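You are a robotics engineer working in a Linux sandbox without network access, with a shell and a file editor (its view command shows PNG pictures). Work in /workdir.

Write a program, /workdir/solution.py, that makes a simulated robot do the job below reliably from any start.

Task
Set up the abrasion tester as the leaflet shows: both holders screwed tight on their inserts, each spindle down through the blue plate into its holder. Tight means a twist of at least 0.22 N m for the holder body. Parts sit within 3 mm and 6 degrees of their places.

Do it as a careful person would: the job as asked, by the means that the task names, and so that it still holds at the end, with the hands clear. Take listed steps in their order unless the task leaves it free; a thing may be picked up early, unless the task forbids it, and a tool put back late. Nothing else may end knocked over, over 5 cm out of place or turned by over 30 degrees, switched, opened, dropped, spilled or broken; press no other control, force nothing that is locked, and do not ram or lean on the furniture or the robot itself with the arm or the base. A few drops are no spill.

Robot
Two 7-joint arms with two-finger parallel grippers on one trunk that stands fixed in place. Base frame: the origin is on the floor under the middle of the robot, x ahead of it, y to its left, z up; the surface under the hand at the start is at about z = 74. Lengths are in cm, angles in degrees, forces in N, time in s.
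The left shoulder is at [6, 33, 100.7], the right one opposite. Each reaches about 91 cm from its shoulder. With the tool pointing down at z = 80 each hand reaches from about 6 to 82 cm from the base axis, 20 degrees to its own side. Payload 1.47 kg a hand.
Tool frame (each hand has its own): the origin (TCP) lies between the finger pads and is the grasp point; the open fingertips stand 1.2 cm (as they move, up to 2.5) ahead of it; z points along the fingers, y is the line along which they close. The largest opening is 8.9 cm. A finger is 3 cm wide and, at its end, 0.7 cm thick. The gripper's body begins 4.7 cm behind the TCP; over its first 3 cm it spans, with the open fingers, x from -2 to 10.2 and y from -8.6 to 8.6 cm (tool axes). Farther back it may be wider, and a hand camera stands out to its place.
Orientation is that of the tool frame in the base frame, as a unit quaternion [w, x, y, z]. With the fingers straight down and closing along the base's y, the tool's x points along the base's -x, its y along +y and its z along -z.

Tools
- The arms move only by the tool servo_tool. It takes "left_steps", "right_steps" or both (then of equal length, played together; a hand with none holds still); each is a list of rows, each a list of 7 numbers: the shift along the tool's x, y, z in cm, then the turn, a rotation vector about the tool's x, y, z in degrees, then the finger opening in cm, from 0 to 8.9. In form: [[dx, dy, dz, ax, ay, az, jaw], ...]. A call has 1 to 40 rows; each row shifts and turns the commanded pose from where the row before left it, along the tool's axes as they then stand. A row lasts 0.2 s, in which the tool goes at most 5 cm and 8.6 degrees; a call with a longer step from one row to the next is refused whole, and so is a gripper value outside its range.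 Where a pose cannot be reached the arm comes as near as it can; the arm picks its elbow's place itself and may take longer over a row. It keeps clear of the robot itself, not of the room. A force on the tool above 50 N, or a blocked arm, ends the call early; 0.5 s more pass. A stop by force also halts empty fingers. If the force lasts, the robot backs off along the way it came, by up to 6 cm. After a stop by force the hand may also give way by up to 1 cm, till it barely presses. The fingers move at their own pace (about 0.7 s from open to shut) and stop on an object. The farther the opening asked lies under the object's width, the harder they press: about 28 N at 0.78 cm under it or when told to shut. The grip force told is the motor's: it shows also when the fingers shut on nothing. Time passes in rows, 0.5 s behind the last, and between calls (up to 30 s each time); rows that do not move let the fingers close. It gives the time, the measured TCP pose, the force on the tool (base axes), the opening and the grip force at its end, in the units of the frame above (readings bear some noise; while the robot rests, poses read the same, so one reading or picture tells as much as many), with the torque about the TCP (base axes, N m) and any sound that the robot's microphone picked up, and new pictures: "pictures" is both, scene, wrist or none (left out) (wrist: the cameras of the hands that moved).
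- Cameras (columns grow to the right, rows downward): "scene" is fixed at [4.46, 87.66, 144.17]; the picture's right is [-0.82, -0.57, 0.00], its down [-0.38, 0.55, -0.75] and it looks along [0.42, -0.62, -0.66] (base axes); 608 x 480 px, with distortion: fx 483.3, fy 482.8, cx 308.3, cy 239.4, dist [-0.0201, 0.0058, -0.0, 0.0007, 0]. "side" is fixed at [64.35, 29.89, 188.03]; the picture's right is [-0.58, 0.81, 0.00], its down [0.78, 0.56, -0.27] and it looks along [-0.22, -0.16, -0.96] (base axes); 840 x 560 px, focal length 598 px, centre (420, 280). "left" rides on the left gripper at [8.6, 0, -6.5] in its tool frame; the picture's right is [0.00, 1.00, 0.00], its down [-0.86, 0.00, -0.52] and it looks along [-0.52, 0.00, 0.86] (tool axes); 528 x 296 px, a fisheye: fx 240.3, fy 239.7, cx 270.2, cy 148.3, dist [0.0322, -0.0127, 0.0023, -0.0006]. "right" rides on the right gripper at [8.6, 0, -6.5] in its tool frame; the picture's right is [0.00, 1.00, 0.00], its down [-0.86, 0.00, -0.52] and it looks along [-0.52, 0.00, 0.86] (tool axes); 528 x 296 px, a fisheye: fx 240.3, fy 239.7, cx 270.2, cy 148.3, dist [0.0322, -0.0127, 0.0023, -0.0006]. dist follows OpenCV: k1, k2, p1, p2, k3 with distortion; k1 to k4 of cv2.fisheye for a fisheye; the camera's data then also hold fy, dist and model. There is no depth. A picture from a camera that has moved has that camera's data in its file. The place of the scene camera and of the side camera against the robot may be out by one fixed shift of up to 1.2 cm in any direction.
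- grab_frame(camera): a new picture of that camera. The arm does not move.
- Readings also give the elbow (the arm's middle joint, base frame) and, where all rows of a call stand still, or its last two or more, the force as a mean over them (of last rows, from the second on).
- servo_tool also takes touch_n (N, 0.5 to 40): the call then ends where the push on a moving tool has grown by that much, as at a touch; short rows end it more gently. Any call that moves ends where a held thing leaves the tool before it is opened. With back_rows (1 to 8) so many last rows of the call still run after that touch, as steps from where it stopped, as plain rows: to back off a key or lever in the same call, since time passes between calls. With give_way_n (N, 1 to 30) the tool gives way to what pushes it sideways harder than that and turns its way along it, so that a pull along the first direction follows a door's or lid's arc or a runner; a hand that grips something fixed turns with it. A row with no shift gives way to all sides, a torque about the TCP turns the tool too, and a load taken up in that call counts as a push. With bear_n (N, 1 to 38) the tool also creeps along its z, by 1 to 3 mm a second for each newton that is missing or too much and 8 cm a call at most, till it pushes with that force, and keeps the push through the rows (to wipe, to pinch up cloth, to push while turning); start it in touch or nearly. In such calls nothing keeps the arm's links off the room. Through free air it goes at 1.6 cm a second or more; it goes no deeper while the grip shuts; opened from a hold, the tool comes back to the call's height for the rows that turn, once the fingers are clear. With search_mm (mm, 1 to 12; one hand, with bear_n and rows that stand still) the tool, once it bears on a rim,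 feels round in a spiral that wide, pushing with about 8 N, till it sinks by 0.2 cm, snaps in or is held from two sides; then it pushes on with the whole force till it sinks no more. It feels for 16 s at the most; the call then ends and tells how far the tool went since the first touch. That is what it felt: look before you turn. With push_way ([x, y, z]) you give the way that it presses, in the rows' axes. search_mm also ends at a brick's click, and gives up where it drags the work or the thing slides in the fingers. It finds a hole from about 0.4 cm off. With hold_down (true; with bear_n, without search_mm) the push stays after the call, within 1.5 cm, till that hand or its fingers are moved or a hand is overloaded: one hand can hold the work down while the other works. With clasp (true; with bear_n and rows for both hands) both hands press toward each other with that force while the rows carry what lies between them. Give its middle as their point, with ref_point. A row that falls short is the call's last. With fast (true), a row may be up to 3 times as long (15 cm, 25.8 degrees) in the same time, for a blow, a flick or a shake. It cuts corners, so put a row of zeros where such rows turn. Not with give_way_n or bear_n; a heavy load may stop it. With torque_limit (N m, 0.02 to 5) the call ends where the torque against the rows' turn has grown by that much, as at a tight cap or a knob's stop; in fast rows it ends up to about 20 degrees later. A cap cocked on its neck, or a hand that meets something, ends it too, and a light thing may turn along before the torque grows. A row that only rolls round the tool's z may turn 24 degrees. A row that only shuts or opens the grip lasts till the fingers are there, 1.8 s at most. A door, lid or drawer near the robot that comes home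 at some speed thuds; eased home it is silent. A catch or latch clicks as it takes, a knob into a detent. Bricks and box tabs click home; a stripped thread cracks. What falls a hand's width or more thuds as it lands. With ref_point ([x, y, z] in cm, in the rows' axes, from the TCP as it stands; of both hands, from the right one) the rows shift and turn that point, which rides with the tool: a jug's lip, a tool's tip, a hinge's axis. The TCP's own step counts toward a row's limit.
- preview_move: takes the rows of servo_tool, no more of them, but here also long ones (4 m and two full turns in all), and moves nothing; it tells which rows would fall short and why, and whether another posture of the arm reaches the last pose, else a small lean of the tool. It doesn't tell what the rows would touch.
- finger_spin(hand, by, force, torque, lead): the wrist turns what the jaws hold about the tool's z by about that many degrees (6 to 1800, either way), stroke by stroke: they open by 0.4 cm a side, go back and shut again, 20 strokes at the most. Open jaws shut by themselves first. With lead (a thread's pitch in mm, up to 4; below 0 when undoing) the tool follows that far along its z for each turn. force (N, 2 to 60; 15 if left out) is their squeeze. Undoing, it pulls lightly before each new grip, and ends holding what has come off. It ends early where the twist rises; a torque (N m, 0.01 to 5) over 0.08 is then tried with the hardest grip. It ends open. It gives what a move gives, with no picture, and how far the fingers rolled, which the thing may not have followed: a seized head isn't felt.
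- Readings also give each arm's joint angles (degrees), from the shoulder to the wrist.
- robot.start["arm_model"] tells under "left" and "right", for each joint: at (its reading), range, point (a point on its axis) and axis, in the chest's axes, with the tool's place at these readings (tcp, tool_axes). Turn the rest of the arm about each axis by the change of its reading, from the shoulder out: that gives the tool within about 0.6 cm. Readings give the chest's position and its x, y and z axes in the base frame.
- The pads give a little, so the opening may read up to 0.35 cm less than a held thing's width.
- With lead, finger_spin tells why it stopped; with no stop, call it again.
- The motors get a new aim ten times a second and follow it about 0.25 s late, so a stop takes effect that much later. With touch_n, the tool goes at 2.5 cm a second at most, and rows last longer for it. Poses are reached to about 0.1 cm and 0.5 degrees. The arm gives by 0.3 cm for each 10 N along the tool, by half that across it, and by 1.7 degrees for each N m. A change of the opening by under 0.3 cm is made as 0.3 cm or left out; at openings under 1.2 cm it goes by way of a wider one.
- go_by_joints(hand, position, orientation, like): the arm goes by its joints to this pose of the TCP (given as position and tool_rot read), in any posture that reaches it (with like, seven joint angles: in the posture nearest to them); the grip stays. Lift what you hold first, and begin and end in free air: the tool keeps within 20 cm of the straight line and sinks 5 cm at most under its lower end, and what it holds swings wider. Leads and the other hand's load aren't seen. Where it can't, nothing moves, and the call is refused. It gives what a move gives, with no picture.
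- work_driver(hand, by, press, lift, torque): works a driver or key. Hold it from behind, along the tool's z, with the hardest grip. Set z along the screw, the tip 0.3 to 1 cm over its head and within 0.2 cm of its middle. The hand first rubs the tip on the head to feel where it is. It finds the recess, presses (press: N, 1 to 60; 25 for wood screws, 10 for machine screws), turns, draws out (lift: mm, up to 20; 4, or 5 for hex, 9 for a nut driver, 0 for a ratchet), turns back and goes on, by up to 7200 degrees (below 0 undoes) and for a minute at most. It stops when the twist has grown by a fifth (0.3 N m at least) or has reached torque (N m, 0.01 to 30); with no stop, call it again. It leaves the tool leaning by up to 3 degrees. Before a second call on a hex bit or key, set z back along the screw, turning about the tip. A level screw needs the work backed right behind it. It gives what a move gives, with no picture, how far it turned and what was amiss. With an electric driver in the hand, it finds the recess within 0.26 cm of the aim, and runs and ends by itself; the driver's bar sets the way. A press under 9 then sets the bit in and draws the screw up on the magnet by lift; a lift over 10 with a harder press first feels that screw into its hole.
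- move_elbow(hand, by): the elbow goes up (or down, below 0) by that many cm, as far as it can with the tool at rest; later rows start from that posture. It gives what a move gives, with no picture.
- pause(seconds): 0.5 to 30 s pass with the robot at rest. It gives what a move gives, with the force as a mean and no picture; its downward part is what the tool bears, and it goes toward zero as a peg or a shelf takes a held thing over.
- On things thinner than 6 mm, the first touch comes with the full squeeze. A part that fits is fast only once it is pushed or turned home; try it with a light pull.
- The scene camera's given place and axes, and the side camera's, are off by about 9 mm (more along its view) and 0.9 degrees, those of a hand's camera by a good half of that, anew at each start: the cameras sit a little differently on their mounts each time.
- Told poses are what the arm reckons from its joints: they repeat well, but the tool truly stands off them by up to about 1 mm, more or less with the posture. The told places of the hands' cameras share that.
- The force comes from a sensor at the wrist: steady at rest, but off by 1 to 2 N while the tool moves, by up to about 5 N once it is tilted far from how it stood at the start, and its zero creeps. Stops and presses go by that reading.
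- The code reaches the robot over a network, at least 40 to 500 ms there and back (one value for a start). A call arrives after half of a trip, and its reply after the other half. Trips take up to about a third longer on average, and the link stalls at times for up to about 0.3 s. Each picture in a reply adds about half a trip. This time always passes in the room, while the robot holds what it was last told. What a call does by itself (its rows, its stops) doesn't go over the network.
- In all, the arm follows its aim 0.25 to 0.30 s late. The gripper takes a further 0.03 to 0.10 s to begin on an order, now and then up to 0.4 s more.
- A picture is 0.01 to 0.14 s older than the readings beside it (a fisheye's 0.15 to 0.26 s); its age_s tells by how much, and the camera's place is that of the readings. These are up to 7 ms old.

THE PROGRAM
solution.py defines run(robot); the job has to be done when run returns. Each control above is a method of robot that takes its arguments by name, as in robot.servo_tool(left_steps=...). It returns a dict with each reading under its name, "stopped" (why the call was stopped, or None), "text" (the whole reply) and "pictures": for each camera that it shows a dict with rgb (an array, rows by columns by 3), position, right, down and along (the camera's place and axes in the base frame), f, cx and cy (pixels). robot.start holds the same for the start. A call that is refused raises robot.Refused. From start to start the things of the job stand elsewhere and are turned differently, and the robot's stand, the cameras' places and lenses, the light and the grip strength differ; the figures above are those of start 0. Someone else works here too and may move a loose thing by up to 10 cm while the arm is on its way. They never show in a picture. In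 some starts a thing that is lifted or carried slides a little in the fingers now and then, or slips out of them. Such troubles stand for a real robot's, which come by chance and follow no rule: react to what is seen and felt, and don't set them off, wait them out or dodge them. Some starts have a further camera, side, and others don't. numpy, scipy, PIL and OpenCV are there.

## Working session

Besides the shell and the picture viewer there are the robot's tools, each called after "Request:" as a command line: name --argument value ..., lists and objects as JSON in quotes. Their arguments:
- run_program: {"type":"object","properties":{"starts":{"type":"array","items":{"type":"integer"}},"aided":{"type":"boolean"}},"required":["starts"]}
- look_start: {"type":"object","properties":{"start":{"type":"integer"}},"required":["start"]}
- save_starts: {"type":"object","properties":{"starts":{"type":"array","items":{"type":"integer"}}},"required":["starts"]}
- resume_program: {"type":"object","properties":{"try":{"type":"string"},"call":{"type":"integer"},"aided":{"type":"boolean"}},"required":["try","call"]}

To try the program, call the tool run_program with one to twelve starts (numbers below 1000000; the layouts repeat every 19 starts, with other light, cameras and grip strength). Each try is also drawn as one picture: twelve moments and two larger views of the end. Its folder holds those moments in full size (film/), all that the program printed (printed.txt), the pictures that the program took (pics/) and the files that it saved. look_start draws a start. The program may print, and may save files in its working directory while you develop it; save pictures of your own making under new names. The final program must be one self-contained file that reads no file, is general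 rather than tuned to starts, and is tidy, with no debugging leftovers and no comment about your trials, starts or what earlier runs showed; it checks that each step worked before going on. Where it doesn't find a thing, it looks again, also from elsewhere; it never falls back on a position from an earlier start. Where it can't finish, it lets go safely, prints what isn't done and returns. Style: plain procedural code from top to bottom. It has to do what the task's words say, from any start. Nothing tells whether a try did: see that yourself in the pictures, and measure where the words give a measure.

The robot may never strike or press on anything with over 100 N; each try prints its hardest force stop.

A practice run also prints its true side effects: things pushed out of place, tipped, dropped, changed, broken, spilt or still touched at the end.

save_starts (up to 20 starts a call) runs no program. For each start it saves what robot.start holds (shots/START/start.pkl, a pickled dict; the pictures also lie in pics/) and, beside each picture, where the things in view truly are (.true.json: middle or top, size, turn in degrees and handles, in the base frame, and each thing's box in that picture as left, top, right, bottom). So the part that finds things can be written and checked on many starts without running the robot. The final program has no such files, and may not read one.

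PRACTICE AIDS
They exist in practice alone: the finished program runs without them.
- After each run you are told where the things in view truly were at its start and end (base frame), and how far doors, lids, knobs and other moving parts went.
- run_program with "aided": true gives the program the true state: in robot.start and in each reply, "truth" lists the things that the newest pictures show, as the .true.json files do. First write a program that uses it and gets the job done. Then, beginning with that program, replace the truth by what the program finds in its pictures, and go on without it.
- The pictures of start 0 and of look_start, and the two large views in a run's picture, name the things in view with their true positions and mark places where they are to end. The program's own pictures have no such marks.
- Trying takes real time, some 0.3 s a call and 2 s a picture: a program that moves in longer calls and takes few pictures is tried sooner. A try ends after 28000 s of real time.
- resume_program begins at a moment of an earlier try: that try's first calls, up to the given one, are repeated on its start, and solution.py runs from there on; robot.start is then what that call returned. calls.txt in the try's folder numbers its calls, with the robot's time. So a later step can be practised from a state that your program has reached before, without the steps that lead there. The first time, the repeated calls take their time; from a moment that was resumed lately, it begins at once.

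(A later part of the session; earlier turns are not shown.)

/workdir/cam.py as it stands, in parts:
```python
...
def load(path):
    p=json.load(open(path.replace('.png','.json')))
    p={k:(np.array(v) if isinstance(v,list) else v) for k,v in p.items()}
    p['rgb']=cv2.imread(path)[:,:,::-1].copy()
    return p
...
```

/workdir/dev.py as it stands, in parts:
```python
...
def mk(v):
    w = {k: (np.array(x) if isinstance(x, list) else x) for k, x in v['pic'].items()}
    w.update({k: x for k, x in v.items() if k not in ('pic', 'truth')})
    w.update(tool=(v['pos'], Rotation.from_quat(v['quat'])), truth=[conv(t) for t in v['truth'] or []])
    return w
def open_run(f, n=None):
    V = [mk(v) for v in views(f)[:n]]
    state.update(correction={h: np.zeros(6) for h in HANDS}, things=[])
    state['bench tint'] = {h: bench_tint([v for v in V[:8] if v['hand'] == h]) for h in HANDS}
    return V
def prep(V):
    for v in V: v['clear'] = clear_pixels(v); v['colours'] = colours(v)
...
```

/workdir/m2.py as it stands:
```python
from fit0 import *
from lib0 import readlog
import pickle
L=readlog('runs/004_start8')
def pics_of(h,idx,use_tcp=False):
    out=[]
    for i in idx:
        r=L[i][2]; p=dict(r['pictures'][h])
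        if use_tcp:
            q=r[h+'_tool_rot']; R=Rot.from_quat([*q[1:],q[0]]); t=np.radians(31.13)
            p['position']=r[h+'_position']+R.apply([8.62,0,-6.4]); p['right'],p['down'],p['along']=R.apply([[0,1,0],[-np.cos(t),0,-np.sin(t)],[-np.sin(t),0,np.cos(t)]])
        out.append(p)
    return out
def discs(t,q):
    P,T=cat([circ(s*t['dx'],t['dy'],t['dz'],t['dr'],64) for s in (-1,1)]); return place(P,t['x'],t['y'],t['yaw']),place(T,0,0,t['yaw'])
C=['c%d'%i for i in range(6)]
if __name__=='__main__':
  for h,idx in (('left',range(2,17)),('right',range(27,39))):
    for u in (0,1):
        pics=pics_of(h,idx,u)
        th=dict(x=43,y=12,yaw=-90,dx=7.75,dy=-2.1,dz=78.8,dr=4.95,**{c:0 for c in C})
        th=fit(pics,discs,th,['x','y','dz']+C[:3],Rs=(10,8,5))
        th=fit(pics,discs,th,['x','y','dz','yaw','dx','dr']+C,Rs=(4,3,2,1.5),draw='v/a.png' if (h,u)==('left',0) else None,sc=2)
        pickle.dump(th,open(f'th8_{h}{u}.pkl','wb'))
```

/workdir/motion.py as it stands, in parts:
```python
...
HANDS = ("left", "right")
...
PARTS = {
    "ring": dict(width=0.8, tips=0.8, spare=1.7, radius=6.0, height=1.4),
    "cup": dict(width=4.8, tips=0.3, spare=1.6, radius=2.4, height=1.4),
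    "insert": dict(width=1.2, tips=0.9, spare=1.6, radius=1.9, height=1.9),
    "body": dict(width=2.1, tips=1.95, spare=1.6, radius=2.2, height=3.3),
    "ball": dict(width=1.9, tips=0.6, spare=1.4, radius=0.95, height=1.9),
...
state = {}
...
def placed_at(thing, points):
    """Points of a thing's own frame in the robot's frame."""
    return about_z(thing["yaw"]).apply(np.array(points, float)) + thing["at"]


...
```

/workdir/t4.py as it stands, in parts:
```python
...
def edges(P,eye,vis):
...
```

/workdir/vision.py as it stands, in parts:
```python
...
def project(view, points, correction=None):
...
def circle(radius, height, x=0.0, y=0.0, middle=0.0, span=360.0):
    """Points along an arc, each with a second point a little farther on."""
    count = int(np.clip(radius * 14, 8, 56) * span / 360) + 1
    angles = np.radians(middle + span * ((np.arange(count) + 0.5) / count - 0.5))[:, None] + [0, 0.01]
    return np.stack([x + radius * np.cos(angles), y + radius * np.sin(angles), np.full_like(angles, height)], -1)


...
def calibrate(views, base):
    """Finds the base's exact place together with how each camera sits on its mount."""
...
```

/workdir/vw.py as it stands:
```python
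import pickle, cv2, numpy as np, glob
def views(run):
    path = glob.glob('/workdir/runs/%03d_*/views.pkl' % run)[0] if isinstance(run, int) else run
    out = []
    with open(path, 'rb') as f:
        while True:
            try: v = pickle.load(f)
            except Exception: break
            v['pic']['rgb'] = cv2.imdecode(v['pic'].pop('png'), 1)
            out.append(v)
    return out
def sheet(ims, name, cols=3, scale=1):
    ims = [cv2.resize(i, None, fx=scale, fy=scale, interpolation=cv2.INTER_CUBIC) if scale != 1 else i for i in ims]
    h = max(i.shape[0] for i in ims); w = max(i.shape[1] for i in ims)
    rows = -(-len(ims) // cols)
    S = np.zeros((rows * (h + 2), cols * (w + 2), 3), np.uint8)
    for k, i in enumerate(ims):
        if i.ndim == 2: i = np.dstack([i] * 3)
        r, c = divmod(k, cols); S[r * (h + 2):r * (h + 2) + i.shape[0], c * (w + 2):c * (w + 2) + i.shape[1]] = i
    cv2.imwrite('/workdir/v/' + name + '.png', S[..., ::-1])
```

```bash
cd /workdir && cat > u1.py <<'E'
from dev import *
import sys
V = [mk(v) for v in views('/workdir/runs/025_start47/views.pkl')]
print([(i, v['tag'], v.get('kind')) for i, v in enumerate(V) if v['tag'] != 'survey'])
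def first(kind, n=0):
    idx = [i for i, v in enumerate(V) if v.get('kind') == kind and v['tag'] == 'lifted'][n]
    return [V[idx + k] for k in (-3, -1, 2, 3)]
sheet([v['rgb'][:, 90:450] for k in ('ring', 'cup', 'insert', 'body') for v in first(k)], 'a', 4, 1.2)
sheet([v['rgb'][:, 90:450] for k in ('ball', 'plate', 'spindle', 'weight') for v in first(k)], 'b', 4, 1.2)
E
python u1.py | cut -c1-600
```

```text
[(22, 'close', 'ring'), (23, 'near', 'ring'), (24, 'held', 'ring'), (25, 'lifted', 'ring'), (26, 'high', 'ring'), (27, 'held', 'ring'), (28, 'placed', 'ring'), (29, 'close', 'ring'), (30, 'near', 'ring'), (31, 'held', 'ring'), (32, 'lifted', 'ring'), (33, 'high', 'ring'), (34, 'held', 'ring'), (35, 'placed', 'ring'), (36, 'close', 'cup'), (37, 'near', 'cup'), (38, 'held', 'cup'), (39, 'lifted', 'cup'), (40, 'high', 'cup'), (41, 'held', 'cup'), (42, 'placed', 'cup'), (43, 'close', 'cup'), (44, 'near', 'cup'), (45, 'held', 'cup'), (46, 'lifted', 'cup'), (47, 'high', 'cup'), (48, 'held', 'cup'), 
```

View /workdir/v/a.png

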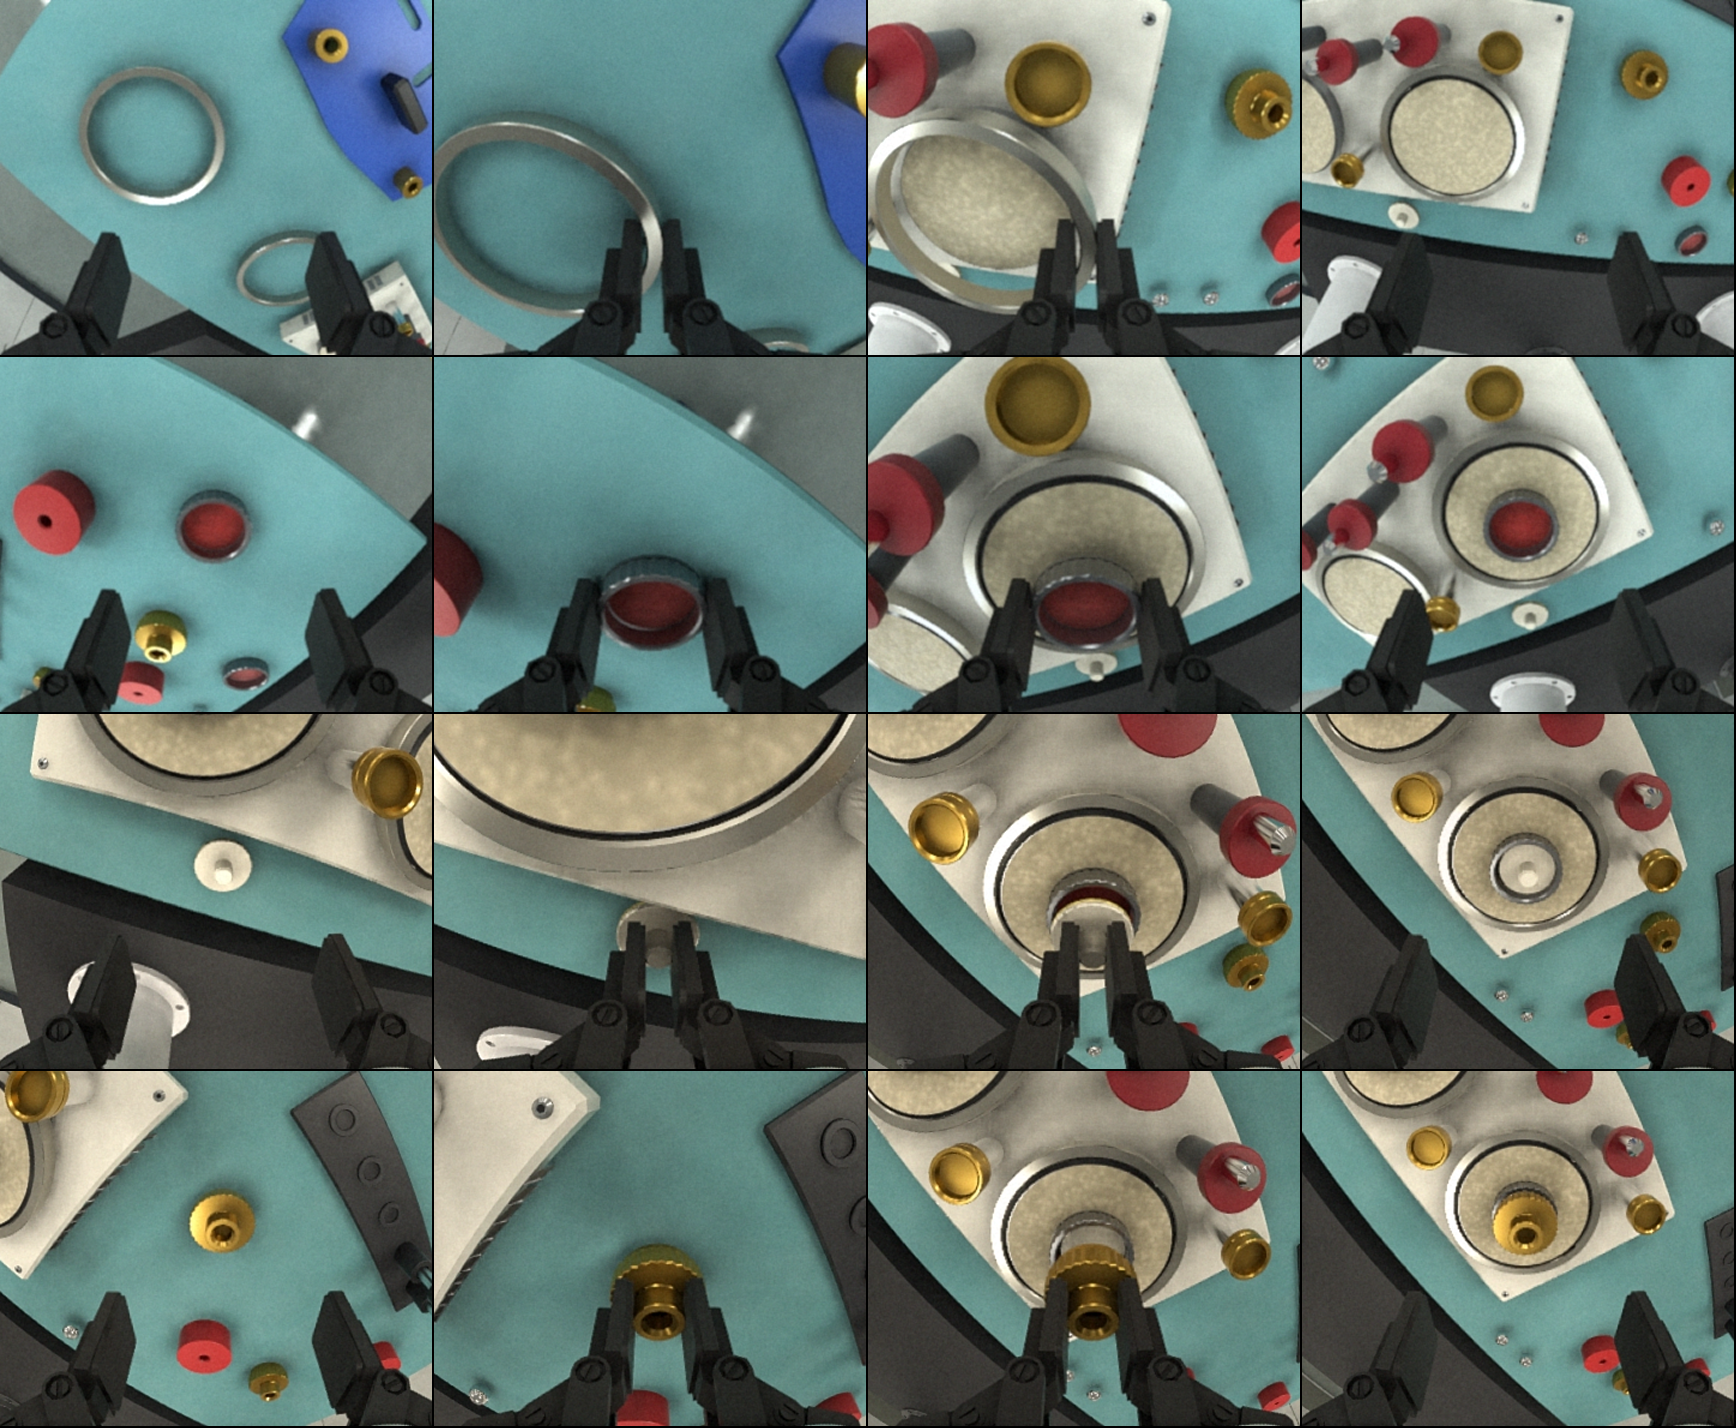

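View /workdir/v/b.png

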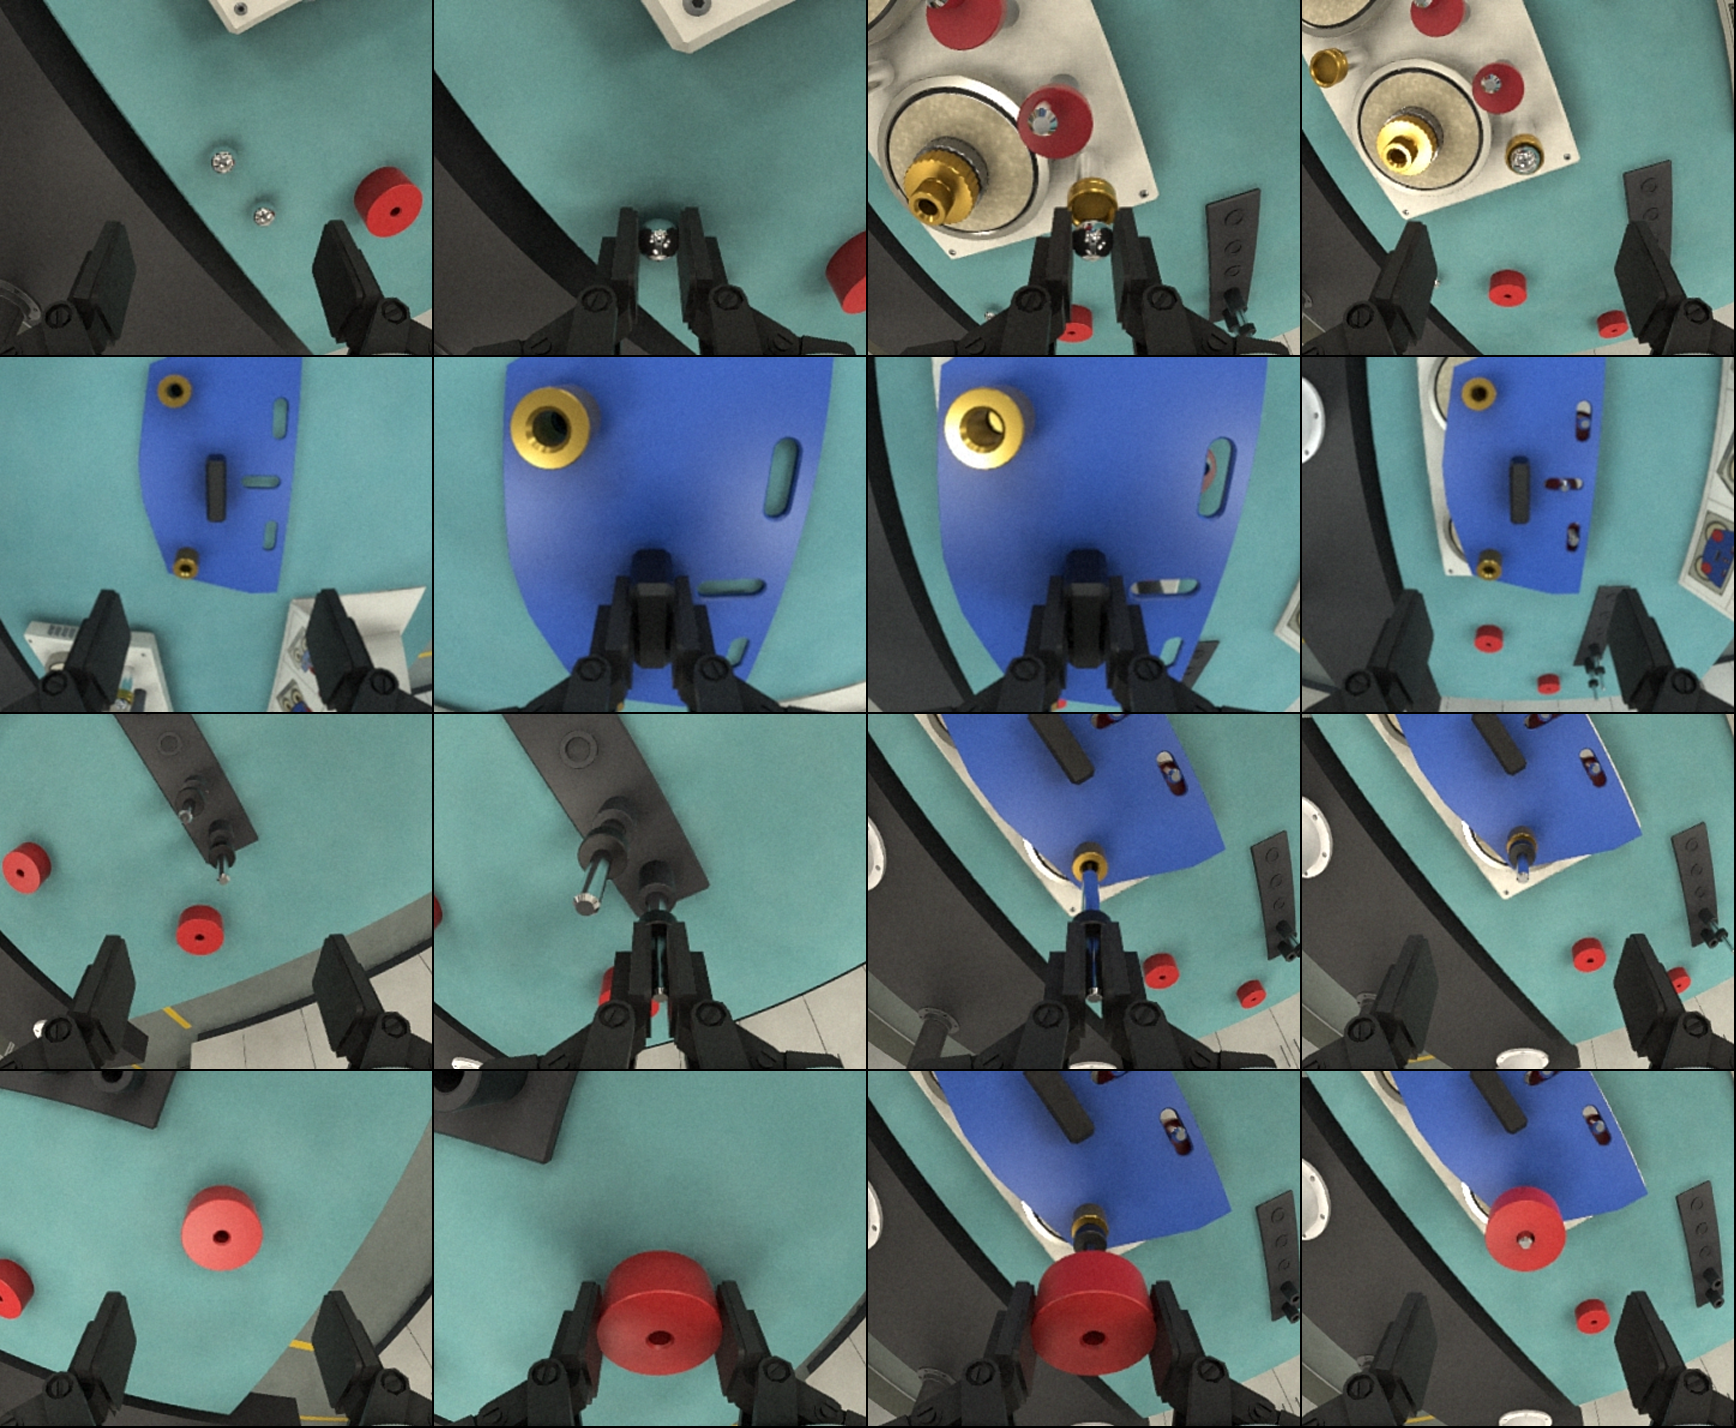

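```bash
cd /workdir && for s in 40 41 47 53; do echo "== $s"; grep -E " (held|lifted|high) " runs/025_start$s/out.txt | grep -v ring | awk '{printf "%s", $0; print ""}' | sed -E 's/ gap ([0-9.]+) .*/ g\1/; s/tilt /t/; s/ +/ /g' | paste - - - - | sed -E 's/[0-9]+ (held|lifted|high) ([a-z]+) /\2/g' | cut -c1-200; done
```

```text
== 40
cup[ 0.17 -0.02 0.01] t0 g4.8	cup[0.22 0.06 0.01] t1 g4.8	cup[ 0.14 -0.05 0.01] t0 g4.8	cup[ 0.12 -0.03 0.08] t0 g4.8
cup[ 0.04 -0.04 0. ] t0 g4.75	cup[ 0.06 -0.04 0.03] t0 g4.75	cup[-0.07 0.02 0. ] t0 g4.75	cup[-0.1 0.06 0.06] t0 g4.75
insert[ 0.02 -0.01 -0.04] t0 g1.23	insert[ 0.05 0.01 -0.03] t0 g1.23	insert[ 0.03 0.02 -0. ] t0 g1.23	insert[ 0.06 0.05 -0.04] t0 g1.23
insert[-0.04 0.01 -0.04] t0 g1.23	insert[-0.08 -0.04 0.03] t0 g1.23	insert[-0.1 0.04 0.03] t0 g1.23	insert[-0.13 -0.01 0.02] t0 g1.23
body[-0.01 -0.03 0. ] t0 g2.05	body[0.03 0.03 0.05] t1 g2.05	body[-0.04 0.01 0.12] t0 g2.05	body[-0.08 0.01 0.16] t0 g2.05
body[-41.16 -28.8 -5.57] t0 g2.2	body[-41.31 -28.47 -3.49] t0 g2.2	body[ -5.57 -14.76 7.45] t0 g2.2	body[ -5.49 -14.72 2.53] t0 g2.2
ball[-0.05 -0.02 0.05] t0 g1.87	ball[ 0.01 -0.02 -0.02] t1 g1.87	ball[-0.05 0.01 -0.07] t1 g1.87	ball[-0.01 0.03 -0.01] t1 g1.87
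ball[ 0.02 -0. -0.06] t1 g1.87	ball[ 0.04 0.02 -0.08] t0 g1.87	ball[ 0.09 -0.02 -0.04] t1 g1.87	ball[-0.56 0.08 1.75] t17 g1.87
plate[ 0.02 0.01 -0.03] t0 g1.61	plate[-0.04 0.05 -0.09] t1 g1.61	plate[-0.07 -0.05 0.01] t0 g1.61	plate[-0.03 0.02 0.07] t0 g1.61
spindle[ 0.01 0.02 -0.02] t0 g0.79	spindle[ 4.01 -2.24 4.55] t0 g0.79	spindle[ 0.04 -0.04 -0.07] t0 g0.79	spindle[-0.05 -0. 0. ] t0 g0.79
spindle[-0.04 0. -0. ] t0 g0.79	spindle[-0.05 -0.04 -0.04] t0 g0.79	spindle[-0.13 0. 0.08] t0 g0.79	spindle[-0.1 -0.04 0.08] t0 g0.79
weight[0.08 0.09 0.03] t0 g4.95	weight[ 0.07 0.08 -0.01] t0 g4.95	weight[ 0.05 0.05 -0. ] t1 g4.95	weight[ 0.05 0.02 -0.1 ] t0 g4.95
weight[ 0.02 -0.04 0.08] t0 g4.84	weight[ 0.03 -0.09 0.03] t1 g4.84	weight[ 0.03 0.04 -0.02] t1 g4.84	weight[0.01 0.02 0.02] t0 g4.84
== 41
cup[-0.04 0.05 -0. ] t0 g4.75	cup[-0.13 -0.03 0.01] t0 g4.75	cup[-0.05 0.05 -0. ] t0 g4.75	cup[-0.08 -0.03 0.04] t0 g4.75
cup[ 0.01 -0.04 -0.01] t0 g4.72	cup[-0.04 -0.03 0.4 ] t0 g4.72	cup[0.04 0. 0.39] t0 g4.72	cup[ 0.05 -0.05 0.41] t0 g4.72
insert[-0.04 -0. -0.02] t1 g1.24	insert[-0.02 -0.03 -0. ] t1 g1.24	insert[-0.01 0.06 -0.02] t1 g1.24	insert[0.02 0.02 0.03] t1 g1.24
insert[-0.03 -0.03 0.02] t0 g1.24	insert[-0.02 0.05 -0.01] t0 g1.24	insert[0.05 0.03 0.03] t0 g1.24	insert[-0.01 -0.01 -0.03] t0 g1.24
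== 47
cup[0.01 0.08 0.06] t0 g4.73	cup[0.04 0.03 0.07] t1 g4.73	cup[0.03 0.03 0.08] t0 g4.73	cup[0.07 0.04 0.06] t0 g4.73
cup[-0.02 0.12 -0. ] t0 g4.79	cup[-0.05 0.05 0.04] t1 g4.79	cup[-0.03 0.12 -0.02] t1 g4.79	cup[-0.02 0.03 0.02] t0 g4.79
insert[-0.01 0.01 0.01] t1 g1.23	insert[ 0.08 -0.01 0.04] t1 g1.23	insert[ 0.07 -0.01 0.02] t1 g1.23	insert[ 0.04 -0.05 0.1 ] t1 g1.23
insert[ 0.1 0.12 -0.01] t0 g1.23	insert[0.06 0.13 0.07] t1 g1.23	insert[0.1 0.02 0.08] t0 g1.23	insert[ 0.04 -0.01 0.02] t1 g1.23
body[ 0.03 -0.01 -0.04] t0 g2.16	body[ 0.07 0.02 -0.03] t1 g2.16	body[ 0.05 0.03 -0.03] t0 g2.16	body[-0. -0.06 -0.04] t0 g2.16
body[-28.57 -16.66 -5.5 ] t0 g2.21	body[-28.58 -16.72 -3.65] t0 g2.21	body[ 0.55 15.58 7.5 ] t0 g2.21	body[ 0.38 15.57 2.43] t0 g2.21
ball[-0.04 -0.02 0.02] t0 g1.88	ball[-0.08 0. -0.03] t0 g1.88	ball[-0.1 -0.01 -0.07] t1 g1.88	ball[-0.08 -0.07 -0.04] t1 g1.88
ball[-0.08 0.07 0.08] t1 g1.88	ball[-0.02 0.03 0.03] t0 g1.88	ball[-0.14 0.04 0.03] t0 g1.88	ball[-0.07 0.09 0.03] t1 g1.88
ball[-0.01 -0.09 0.05] t0 g1.88	ball[-0.02 -0. 0.02] t1 g1.88	ball[ 0.02 -0.01 0.03] t1 g1.88	ball[ 0.02 -0.01 0.01] t1 g1.88
plate[-0.05 -0.01 0.02] t0 g1.6	plate[-0.11 0.02 -0.04] t1 g1.6	plate[-0.1 0.03 0. ] t0 g1.6	plate[-0.07 0.02 -0.01] t0 g1.6
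spindle[0.01 0.07 0.01] t0 g0.81	spindle[ 4.08 -2.23 4.52] t0 g0.81	spindle[-0.02 -0.05 0.02] t0 g0.81	spindle[ 0. -0.08 -0.02] t0 g0.81
spindle[-0.05 0.11 0.01] t0 g0.81	spindle[-0.09 0.08 0.06] t0 g0.81	spindle[-0.09 0.05 0. ] t0 g0.81	spindle[ 0.03 -0.01 -0.02] t0 g0.81
weight[-0.01 -0.04 0.16] t0 g4.84	weight[-0.1 -0.05 0.15] t0 g4.84	weight[-0.05 -0.01 0.1 ] t0 g4.84	weight[-0.05 -0.04 0.09] t0 g4.84
weight[-0.06 0.05 0.06] t0 g4.96	weight[-0.03 0.09 0.04] t1 g4.96	weight[-0.1 0.05 0.01] t1 g4.96	weight[-0.05 0.05 -0.02] t0 g4.96
== 53
cup[-0.09 0.01 -0. ] t0 g4.8	cup[-0.01 0.04 0.04] t0 g4.8	cup[-0.06 0.02 -0. ] t0 g4.8	cup[-0.06 -0.01 0.04] t0 g4.8
cup[-0.01 0.06 0.01] t0 g4.8	cup[-0.03 -0.04 0.03] t0 g4.8	cup[-0.03 0.05 0.11] t0 g4.77	cup[-0.05 -0. 0.12] t0 g4.77
insert[0.03 0.01 0.02] t1 g1.24	insert[ 0.06 -0.02 0.11] t1 g1.24	insert[-0.04 -0. 0.09] t1 g1.24	insert[-0.03 -0.03 0.07] t1 g1.24
insert[-0. -0.01 -0.07] t0 g1.24	insert[ 0.02 -0.03 -0.03] t0 g1.24	insert[0.01 0.02 0.01] t0 g1.24	insert[ 0.02 -0.02 0.03] t0 g1.24
body[-5.48 -2.29 0.09] t0 g2.11	body[-5.42 -2.36 2.1 ] t0 g2.05	body[-5.38 36.96 13.06] t0 g2.05	body[-5.04 36.97 8.02] t0 g2.05
body[-0.04 -0.02 0.16] t0 g2.05	body[-0.02 0.03 0.11] t0 g2.05		
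```

```bash
cd /workdir && for s in 40 41 47; do echo "== $s"; grep -E "touch|placed|verify|watch|MOVED|TROUBLE|screwed" runs/025_start$s/out.txt | grep -v "watch turned" | sed -E 's/stopped in row ([0-9]+).*measured one/STOP\1/; s/ +/ /g' | cut -c1-130 | awk '{printf "%s | ", $0} NR%3==0 {print ""}'; echo; done
```

```text
== 40
198 touch [-0.08 -0.03 0.48] [-0.2 -0.2 -2.9] | 208 placed ring [-0.07 -0.02 0. ] 0 | 245 touch [ 0.03 -0.03 0.44] [-0.2 0. -2.5] | 
254 placed ring [ 0.03 -0.02 0. ] 0 | 300 touch [-0.02 -0. -0.07] [-0.2 0. 0.1] | 306 placed cup [-0.07 0.08 0. ] 0 | 
350 touch [ 0.02 0.02 -0. ] [ 0.1 -0.3 0.5] | 358 placed cup [ 0.03 -0.02 0. ] 0 | 397 touch [ 0.07 0.02 -0.01] [-0.4 -0.3 1. ] | 
406 MOVED placed specimen cup [41.6, 33.9, 79.5] [41.4, 34.2, 79.5] 0 | 406 placed insert [-0.07 0.18 0. ] 0 | 450 touch [-0.06 0.04 -0.03] [-0.3 0.3 0.3] | 
460 placed insert [0.03 0.08 0. ] 0 | 509 touch [0.03 0.03 0.26] [ 0. 0. -0.1] | 519 MOVED placed specimen cup [41.4, 34.2, 79.5] [41.3, 34.5, 79.5] 0 | 
519 MOVED placed pressing insert [41.5, 34.1, 80.0] [41.2, 34.5, 80.0] 0 | 519 placed body [-0.27 0.58 0. ] 0 | 689 verify -0.010000000000000002 STOP3 [-0.1 -1.5 1.2] | 
689 watch verified [(' cup', [41.6, 34.0, 79.5], 3.0), ('body', [41.6, 34.0, 81.2], -165.0)] 168.0 | 714 MOVED screwed specimen cup [41.3, 34.5, 79.5] [41.7, 34.0, 79.5] 0 | 714 MOVED screwed pressing insert [41.2, 34.5, 80.0] [41.6, 34.0, 80.0] 0 | 
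714 screwed body [0.13 0.08 0.05] 0 | 754 touch [-0.02 -0.09 0.34] [-0.1 0.2 0.1] | 763 MOVED placed pressing insert [41.8, 18.4, 80.0] [41.7, 18.7, 80.0] 0 | 
763 MOVED placed specimen cup [41.8, 18.4, 79.5] [41.8, 18.6, 79.5] 0 | 968 verify -0.06999999999999999 STOP3 [-0.7 -0.5 1.3] | 968 watch verified [(' cup', [41.7, 18.3, 79.5], 67.0)]  | 
994 MOVED screwed pressing insert [41.7, 18.7, 80.0] [41.6, 18.4, 80.0] 0 | 994 MOVED screwed specimen cup [41.8, 18.6, 79.5] [41.7, 18.4, 79.5] 0 | 1043 touch [-0.07 0.05 0.19] [-0.2 0.7 0.2] | 
1053 placed ball [ 0.09 -0.22 -0.35] 19 | 1053 TROUBLE tilted | 1135 touch [ 0.08 0.09 -0.03] [-0.2 0.9 0. ] | 
1144 placed ball [-0.11 -0.22 -0.25] 21 | 1144 TROUBLE tilted | 1223 touch [-0.05 0.02 -0.39] [ 0. -0.5 -4.1] | 
1233 placed plate [ 0.03 0.04 -0.9 ] 2 | 1275 touch [-0.03 -0.03 -0.06] [-0.4 0.5 -0.2] | 1283 placed spindle [0.03 0.08 0. ] 0 | 
1336 touch [-0.05 0.01 0.75] [-0.6 0.1 -1. ] | 1340 touch [0.03 0.02 0.7 ] [-1.3 0.4 -0.9] | 1344 touch [ 0.05 0.13 -0.05] [ 0. -0.5 -0.2] | 
1351 placed spindle [0.03 0.08 0. ] 0 | 1397 touch [0.03 0.03 0.07] [ 0.3 -0.3 -2.9] | 1404 placed weight [ 0.03 -0.02 -0.05] 1 | 
1442 touch [ 0.03 -0.04 0.01] [ 0.3 -0.1 -2.6] | 1450 placed weight [ 0.03 -0.02 0.05] 0 | 
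== 41
192 touch [ 0.05 -0.02 -0.21] [ 0.1 -0.1 -1.7] | 199 placed ring [0.09 0.02 0. ] 0 | 241 touch [ 0. -0.06 -0.07] [ 0.4 0. -2.2] | 
251 placed ring [0.09 0.01 0. ] 0 | 289 touch [ 0.12 0.01 -0.05] [ 0.4 0.4 -0.3] | 296 placed cup [ 0.19 -0.08 0. ] 0 | 
318 TROUBLE the fingers met something on the way to the cup | 406 touch [ 0.01 -0.02 -0.03] [0.3 0.6 0.4] | 413 placed cup [-0.01 -0.09 0. ] 0 | 
447 touch [ 0. 0.03 -0.02] [0.4 0.7 0.8] | 457 placed insert [-0.01 0.01 0. ] 0 | 505 touch [0.05 0.05 0.01] [ 0.2 0. -0.1] | 
513 placed insert [-0.01 -0.08 0. ] 0 | 527 TROUBLE body not seen | 588 TROUBLE body not seen | 
646 TROUBLE body not seen | 705 TROUBLE body not seen | 754 TROUBLE body not seen | 

== 47
216 touch [ 0.03 -0.04 0.25] [ 2.3 -2.5 -2.9] | 226 placed ring [ 0.07 -0.04 0. ] 0 | 270 touch [-0.03 -0.02 0.05] [-0.8 0. -1.7] | 
280 placed ring [ 0.08 -0.03 0. ] 0 | 325 touch [ 0.02 -0.04 0.03] [-0.7 0.6 -0.4] | 335 placed cup [ 0.07 -0.04 0. ] 0 | 
380 touch [ 0.08 0.02 -0.01] [-0.8 0.6 0.4] | 391 placed cup [ 0.08 -0.03 0. ] 0 | 406 TROUBLE the right arm did not get to [22. 25. 84.] | 
466 TROUBLE the right arm did not get to [ 22. 25. 103.] | 546 TROUBLE the grip on the insert missed | 640 touch [0.03 0.03 0.89] [-0.8 -0.1 -0.2] | 
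645 touch [ 0.1 -0.04 -0.05] [-0.7 0.5 0.4] | 656 placed insert [ 0.17 -0.14 0. ] 0 | 702 touch [0.05 0. 0.03] [-0.7 0.2 0.2] | 
709 placed insert [-0.02 -0.13 0. ] 0 | 753 touch [ 0.03 -0.06 0.05] [-0.7 0.7 -0.1] | 764 placed body [ 0.07 -0.04 0. ] 0 | 
965 verify -0.07 STOP3 [-1.3 -0.7 3.1] | 965 watch verified [(' cup', [34.5, 18.7, 79.5], 152.0), ('body', [34.5, 18.7, 81.2], 165.0)] -13.0 | 996 MOVED screwed pressing insert [34.7, 18.8, 80.0] [34.4, 18.9, 80.0] 0 | 
996 MOVED screwed specimen cup [34.6, 18.8, 79.5] [34.4, 18.9, 79.5] 0 | 996 screwed body [-0.13 0.06 0.05] 0 | 1049 touch [-0.01 0.03 0.14] [-1.1 -0.4 -1.4] | 
1057 MOVED placed specimen cup [34.1, 34.4, 79.5] [34.3, 34.4, 79.5] 0 | 1057 MOVED placed pressing insert [34.0, 34.3, 80.0] [34.4, 34.4, 80.0] 0 | 1236 verify -0.11 STOP3 [-1.1 -1.3 1.4] | 
1236 watch verified [(' cup', [34.1, 34.3, 79.5], -51.0)]  | 1268 MOVED screwed specimen cup [34.3, 34.4, 79.5] [34.0, 34.4, 79.5] 0 | 1268 MOVED screwed pressing insert [34.4, 34.4, 80.0] [34.0, 34.4, 80.0] 0 | 
1313 touch [0.01 0.08 0.16] [-1.3 0. 0.9] | 1322 placed ball [0.07 0.01 0.05] 1 | 1370 touch [ 0.01 -0.03 0.14] [-0.5 -0.5 0.2] | 
1377 placed ball [-0.01 0.02 0.05] 1 | 1428 touch [-0. 0.04 0.1 ] [-1.3 0.6 1.2] | 1438 placed ball [0.03 0.03 0.05] 0 | 
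1481 touch [0.02 0.02 0.01] [-1.2 -0.1 -2.8] | 1491 placed plate [ 0.03 -0.03 0. ] 0 | 1539 touch [-0.01 -0.01 0.02] [-1.1 0.6 1.2] | 
1550 placed spindle [-0.03 0.06 0. ] 0 | 1602 touch [0.02 0.05 0.03] [-0.8 -0.2 -0.4] | 1612 placed spindle [-0.02 -0.03 0. ] 0 | 
1663 touch [ 0.01 -0.01 -0. ] [-0.6 -0.2 -1.7] | 1674 placed weight [ 0.07 -0.04 0.05] 0 | 1728 touch [ 0.02 -0.01 0.06] [-0.5 0. -2.6] | 
1738 placed weight [-0.02 -0.03 0.05] 0 | 
```

```bash
cd /workdir && cat > u2.py <<'E'
from dev import *
V = [mk(v) for v in views('/workdir/runs/025_start47/views.pkl')]
def crop(v, p, h=75, sc=3):
    state['correction'] = {h_: np.zeros(6) for h_ in HANDS}
    u = project(v, np.array([p], float))[0].round().astype(int)
    im = cv2.copyMakeBorder(v['rgb'], h, h, h, h, cv2.BORDER_CONSTANT)
    return cv2.resize(im[u[1]:u[1] + 2 * h, u[0]:u[0] + 2 * h], None, fx=sc, fy=sc, interpolation=cv2.INTER_CUBIC)
b = [t for t in V[0]['truth'] if t['kind'] == 'base'][0]
ims = [crop(V[i], placed_at(b, [7.8, -2, 4.8])) for i in (9, 12, 19)] + [crop(V[26], placed_at(b, [s * 7.8, -2, 4.8])) for s in (1, -1)] + [crop(V[i], placed_at(b, [5.5, 6, 9]), 45, 5) for i in (12,)]
sheet(ims, 'a', 3)
E
python u2.py
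```

```text
(no output)
```

View /workdir/v/a.png

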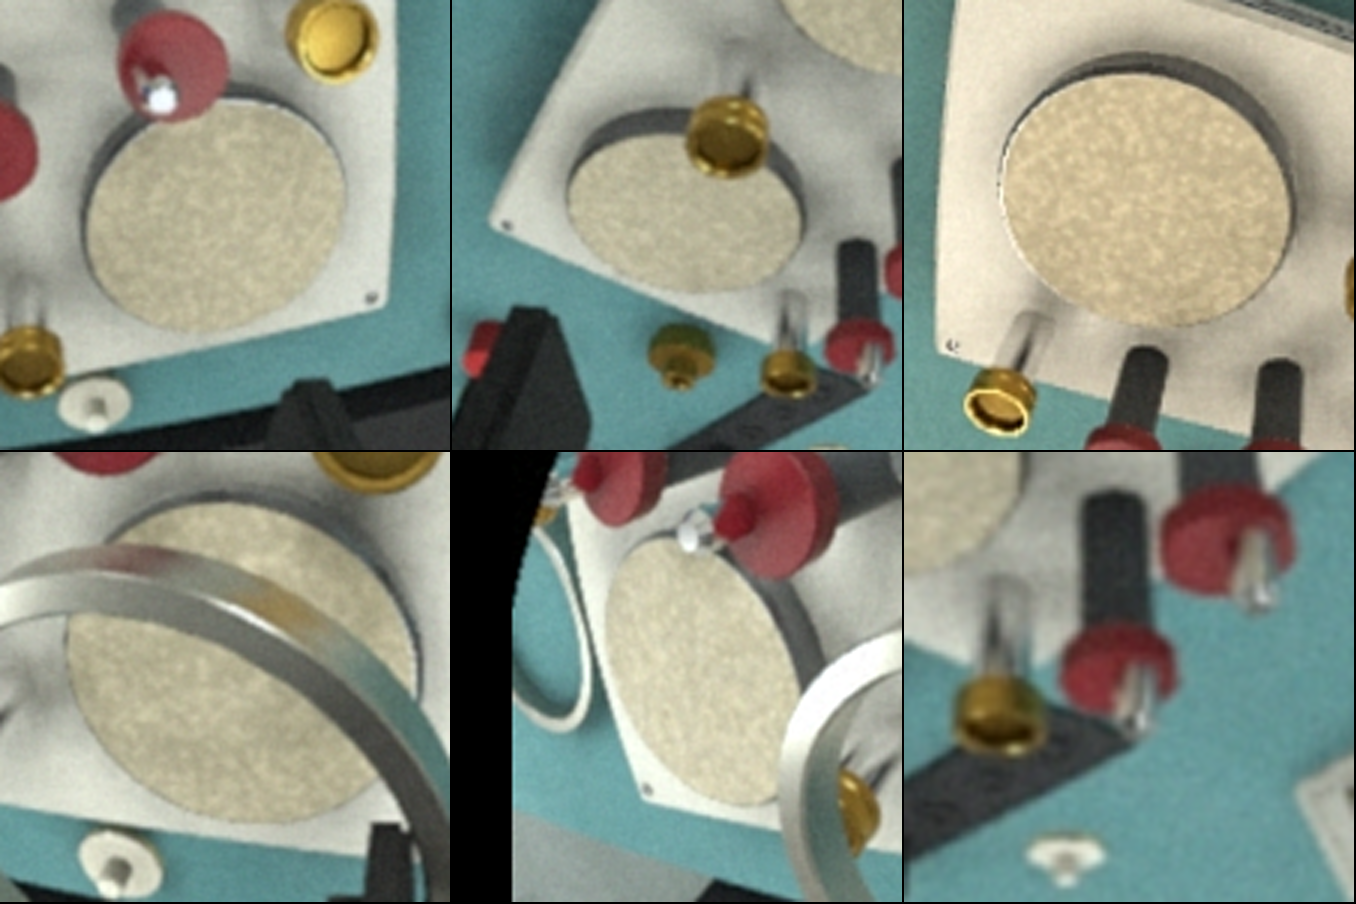

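```bash
cd /workdir && cat > u3.py <<'E'
from dev import *
out = {}
for f in sorted(glob.glob('/workdir/runs/025_*/views.pkl')):
    V = open_run(f, 22)
    if len(V) < 22: continue
    b = dict([t for t in V[0]['truth'] if t['kind'] == 'base'][0]); tb = b['at'].copy()
    prep(V)
    t = time.time(); sh = calibrate(V, b)
    out[f] = (b, dict(state['correction']), dict(state['bench tint']))
    print(f[14:25], '%.2f' % sh, (b['at'] - tb).round(2), '%.0fs' % (time.time() - t))
pickle.dump(out, open('cal25.pkl', 'wb'))
E
python u3.py; cat m4.py | head -40
```

```text
025_start38 0.64 [-0.07  0.09  0.  ] 3s
025_start39 0.62 [0.04 0.07 0.  ] 2s
025_start40 0.70 [0.07 0.05 0.  ] 2s
025_start41 0.66 [-0.04 -0.05  0.  ] 2s
025_start44 0.71 [ 0.   -0.01  0.  ] 2s
025_start45 0.71 [0.02 0.04 0.  ] 3s
025_start47 0.66 [-0.03 -0.    0.  ] 3s
025_start48 0.67 [ 0.09 -0.03  0.  ] 3s
025_start50 0.68 [0.02 0.02 0.  ] 3s
025_start51 0.67 [-0.11  0.01  0.  ] 3s
025_start53 0.66 [0.05 0.01 0.  ] 3s
from m2 import *
def slot(cx,cy,z,l,r,vert):
    if not vert: return [seg((cx-l,cy+s*r,z),(cx+l,cy+s*r,z),6) for s in(-1,1)]+[circ(cx+l,cy,z,r,5,-90,90),circ(cx-l,cy,z,r,5,90,270)]
    return [seg((cx+s*r,cy-l,z),(cx+s*r,cy+l,z),6) for s in(-1,1)]+[circ(cx,cy+l,z,r,5,0,180),circ(cx,cy-l,z,r,5,180,360)]
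def plate(t,q):
    z=t['pz']; V=[(t['a'],t['b']),(t['a'],t['c']),(t['d'],t['e']),(t['f'],t['g'])]; V=V+[(-a,b) for a,b in V[::-1]]
    L=[seg((*V[i],z),(*V[(i+1)%8],z),int(n)) for i,n in enumerate([3,9,8,4,8,9,3,24])]
    for s in(-1,1): L+=slot(s*t['slx'],t['sly'],z,t['sll'],t['slr'],0)+[circ(s*t['ux'],t['uy'],t['uz'],t['ur'],20)]
    L+=slot(0,t['sly2'],z,t['sll'],t['slr'],1)
    P,T=cat(L); return place(P,t['px'],t['py'],t['pyaw']),place(T,0,0,t['pyaw'])
def base(t,q):
    L=[]
    for s in (-1,1):
        L+=[circ(s*t['dx'],t['dy'],t['dz'],t['dr']), circ(s*t['bx'],t['by'],t['bz'],t['br'],20), circ(s*t['rx']+t['ro'],t['ry'],t['rz'],t['rr'],20)]
        for u in (-1,1): L+=[circ(s*t['sx'],u*t['sy']+t['so'],t['sz'],t['sr'],8)]
    L+=[circ(0,t['by2'],t['bz'],t['br'],20),circ(t['ro'],t['ry2'],t['rz'],t['rr'],20)]
    P,T=cat(L); return place(P,t['x'],t['y'],t['yaw']),place(T,0,0,t['yaw'])
def both(t,q): return base(t,q) if q['position'][1]<35 else plate(t,q)
if __name__=='__main__':
    th=pickle.load(open('th8_left0.pkl','rb'))
    th.update(bx=11.8,by=5.4,by2=-4.3,bz=82.9,br=1.3,rx=5.5,ro=.5,ry=6,ry2=4.65,rz=82.6,rr=1.5,sx=14.7,sy=8.2,so=0,sz=77.4,sr=.27,
      px=62.2,py=48.9,pyaw=179,pz=74.5,a=12.7,b=6.6,c=3.5,d=9.9,e=-4.9,f=1.7,g=-6.5,slx=5.5,sly=5.1,sly2=3.75,sll=1.1,slr=.6,ux=7.8,uy=-3,uz=77,ur=1.2)
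    pb=pics_of('left',[0]+list(range(2,17))); pp=pics_of('left',range(18,26))
    th=fit(pb,base,th,'bx by by2 bz rx ro ry ry2 rz sx sy so sz'.split(),Rs=(6,4,3))
    th=fit(pp,plate,th,'px py pyaw pz a c d e f g slx sly sly2 ux uy uz'.split(),Rs=(6,4,3))
    th=fit(pb+pp,both,th,[k for k in th if k not in('b','dy')],Rs=(2.5,2,1.5))
    fit([pb[i] for i in (1,6,14)]+[pp[5]],both,th,[],Rs=(),draw='v/a.png',sc=2)
    pickle.dump(th,open('th8.pkl','wb'))
```

```bash
cd /workdir && cat >> dev.py <<'E'
def load25(s):
    f = '/workdir/runs/025_start%d/views.pkl' % s
    V = [mk(v) for v in views(f)]
    b, c, tint = pickle.load(open('/workdir/cal25.pkl', 'rb'))[f]
    state.update(correction=c, things=[b], base=b); state['bench tint'] = tint
    return V
def zoom(v, p, h=40, sc=5, edges=None):
    u = project(v, np.array([p], float))[0].round().astype(int)
    im = cv2.copyMakeBorder(v['rgb'], h, h, h, h, cv2.BORDER_CONSTANT)
    im = cv2.resize(im[u[1]:u[1] + 2 * h, u[0]:u[0] + 2 * h], None, fx=sc, fy=sc, interpolation=cv2.INTER_CUBIC)
    if edges is not None:
        for a in (project(v, edges[:, 0]) - u + h + .5) * sc - .5: cv2.circle(im, tuple(np.round(a).astype(int)), 1, (0, 255, 0), -1)
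    return im
def true_of(v, kind=None):
    kind = kind or v['kind']
    at = v['at'] if 'at' in v else v['tool'][0] + v['tool'][1].apply(v['in_tool'])
    t = dict(min([t for t in v['truth'] if t['kind'] == kind], key=lambda t: np.linalg.norm(t['at'] - at)))
    return t if np.linalg.norm(t['at'] - at) < 2.5 else None
E
cat > u4.py <<'E'
from dev import *
V = load25(47)
ims = []
for kind, tags in (('cup', ('near', 'high')), ('insert', ('near', 'high')), ('body', ('near', 'high')), ('spindle', ('close', 'near', 'high')), ('ball', ('close', 'near', 'high'))):
    for tag in tags:
        v = [v for v in V if v['tag'] == tag and v.get('kind') == kind and true_of(v)][-1]
        t = true_of(v)
        ims.append(zoom(v, t['at'] + [0, 0, PARTS[kind]['height'] * .6], *((70, 2.86) if kind == 'spindle' and tag != 'close' else (50, 4))) if 0 else cv2.resize(zoom(v, t['at'] + [0, 0, PARTS[kind]['height'] * .6], 70 if kind == 'spindle' and tag != 'close' else 30 if kind == 'ball' else 50, 6), (360, 360), interpolation=cv2.INTER_AREA))
sheet(ims, 'a', 4)
E
python u4.py
```

```text
(no output)
```

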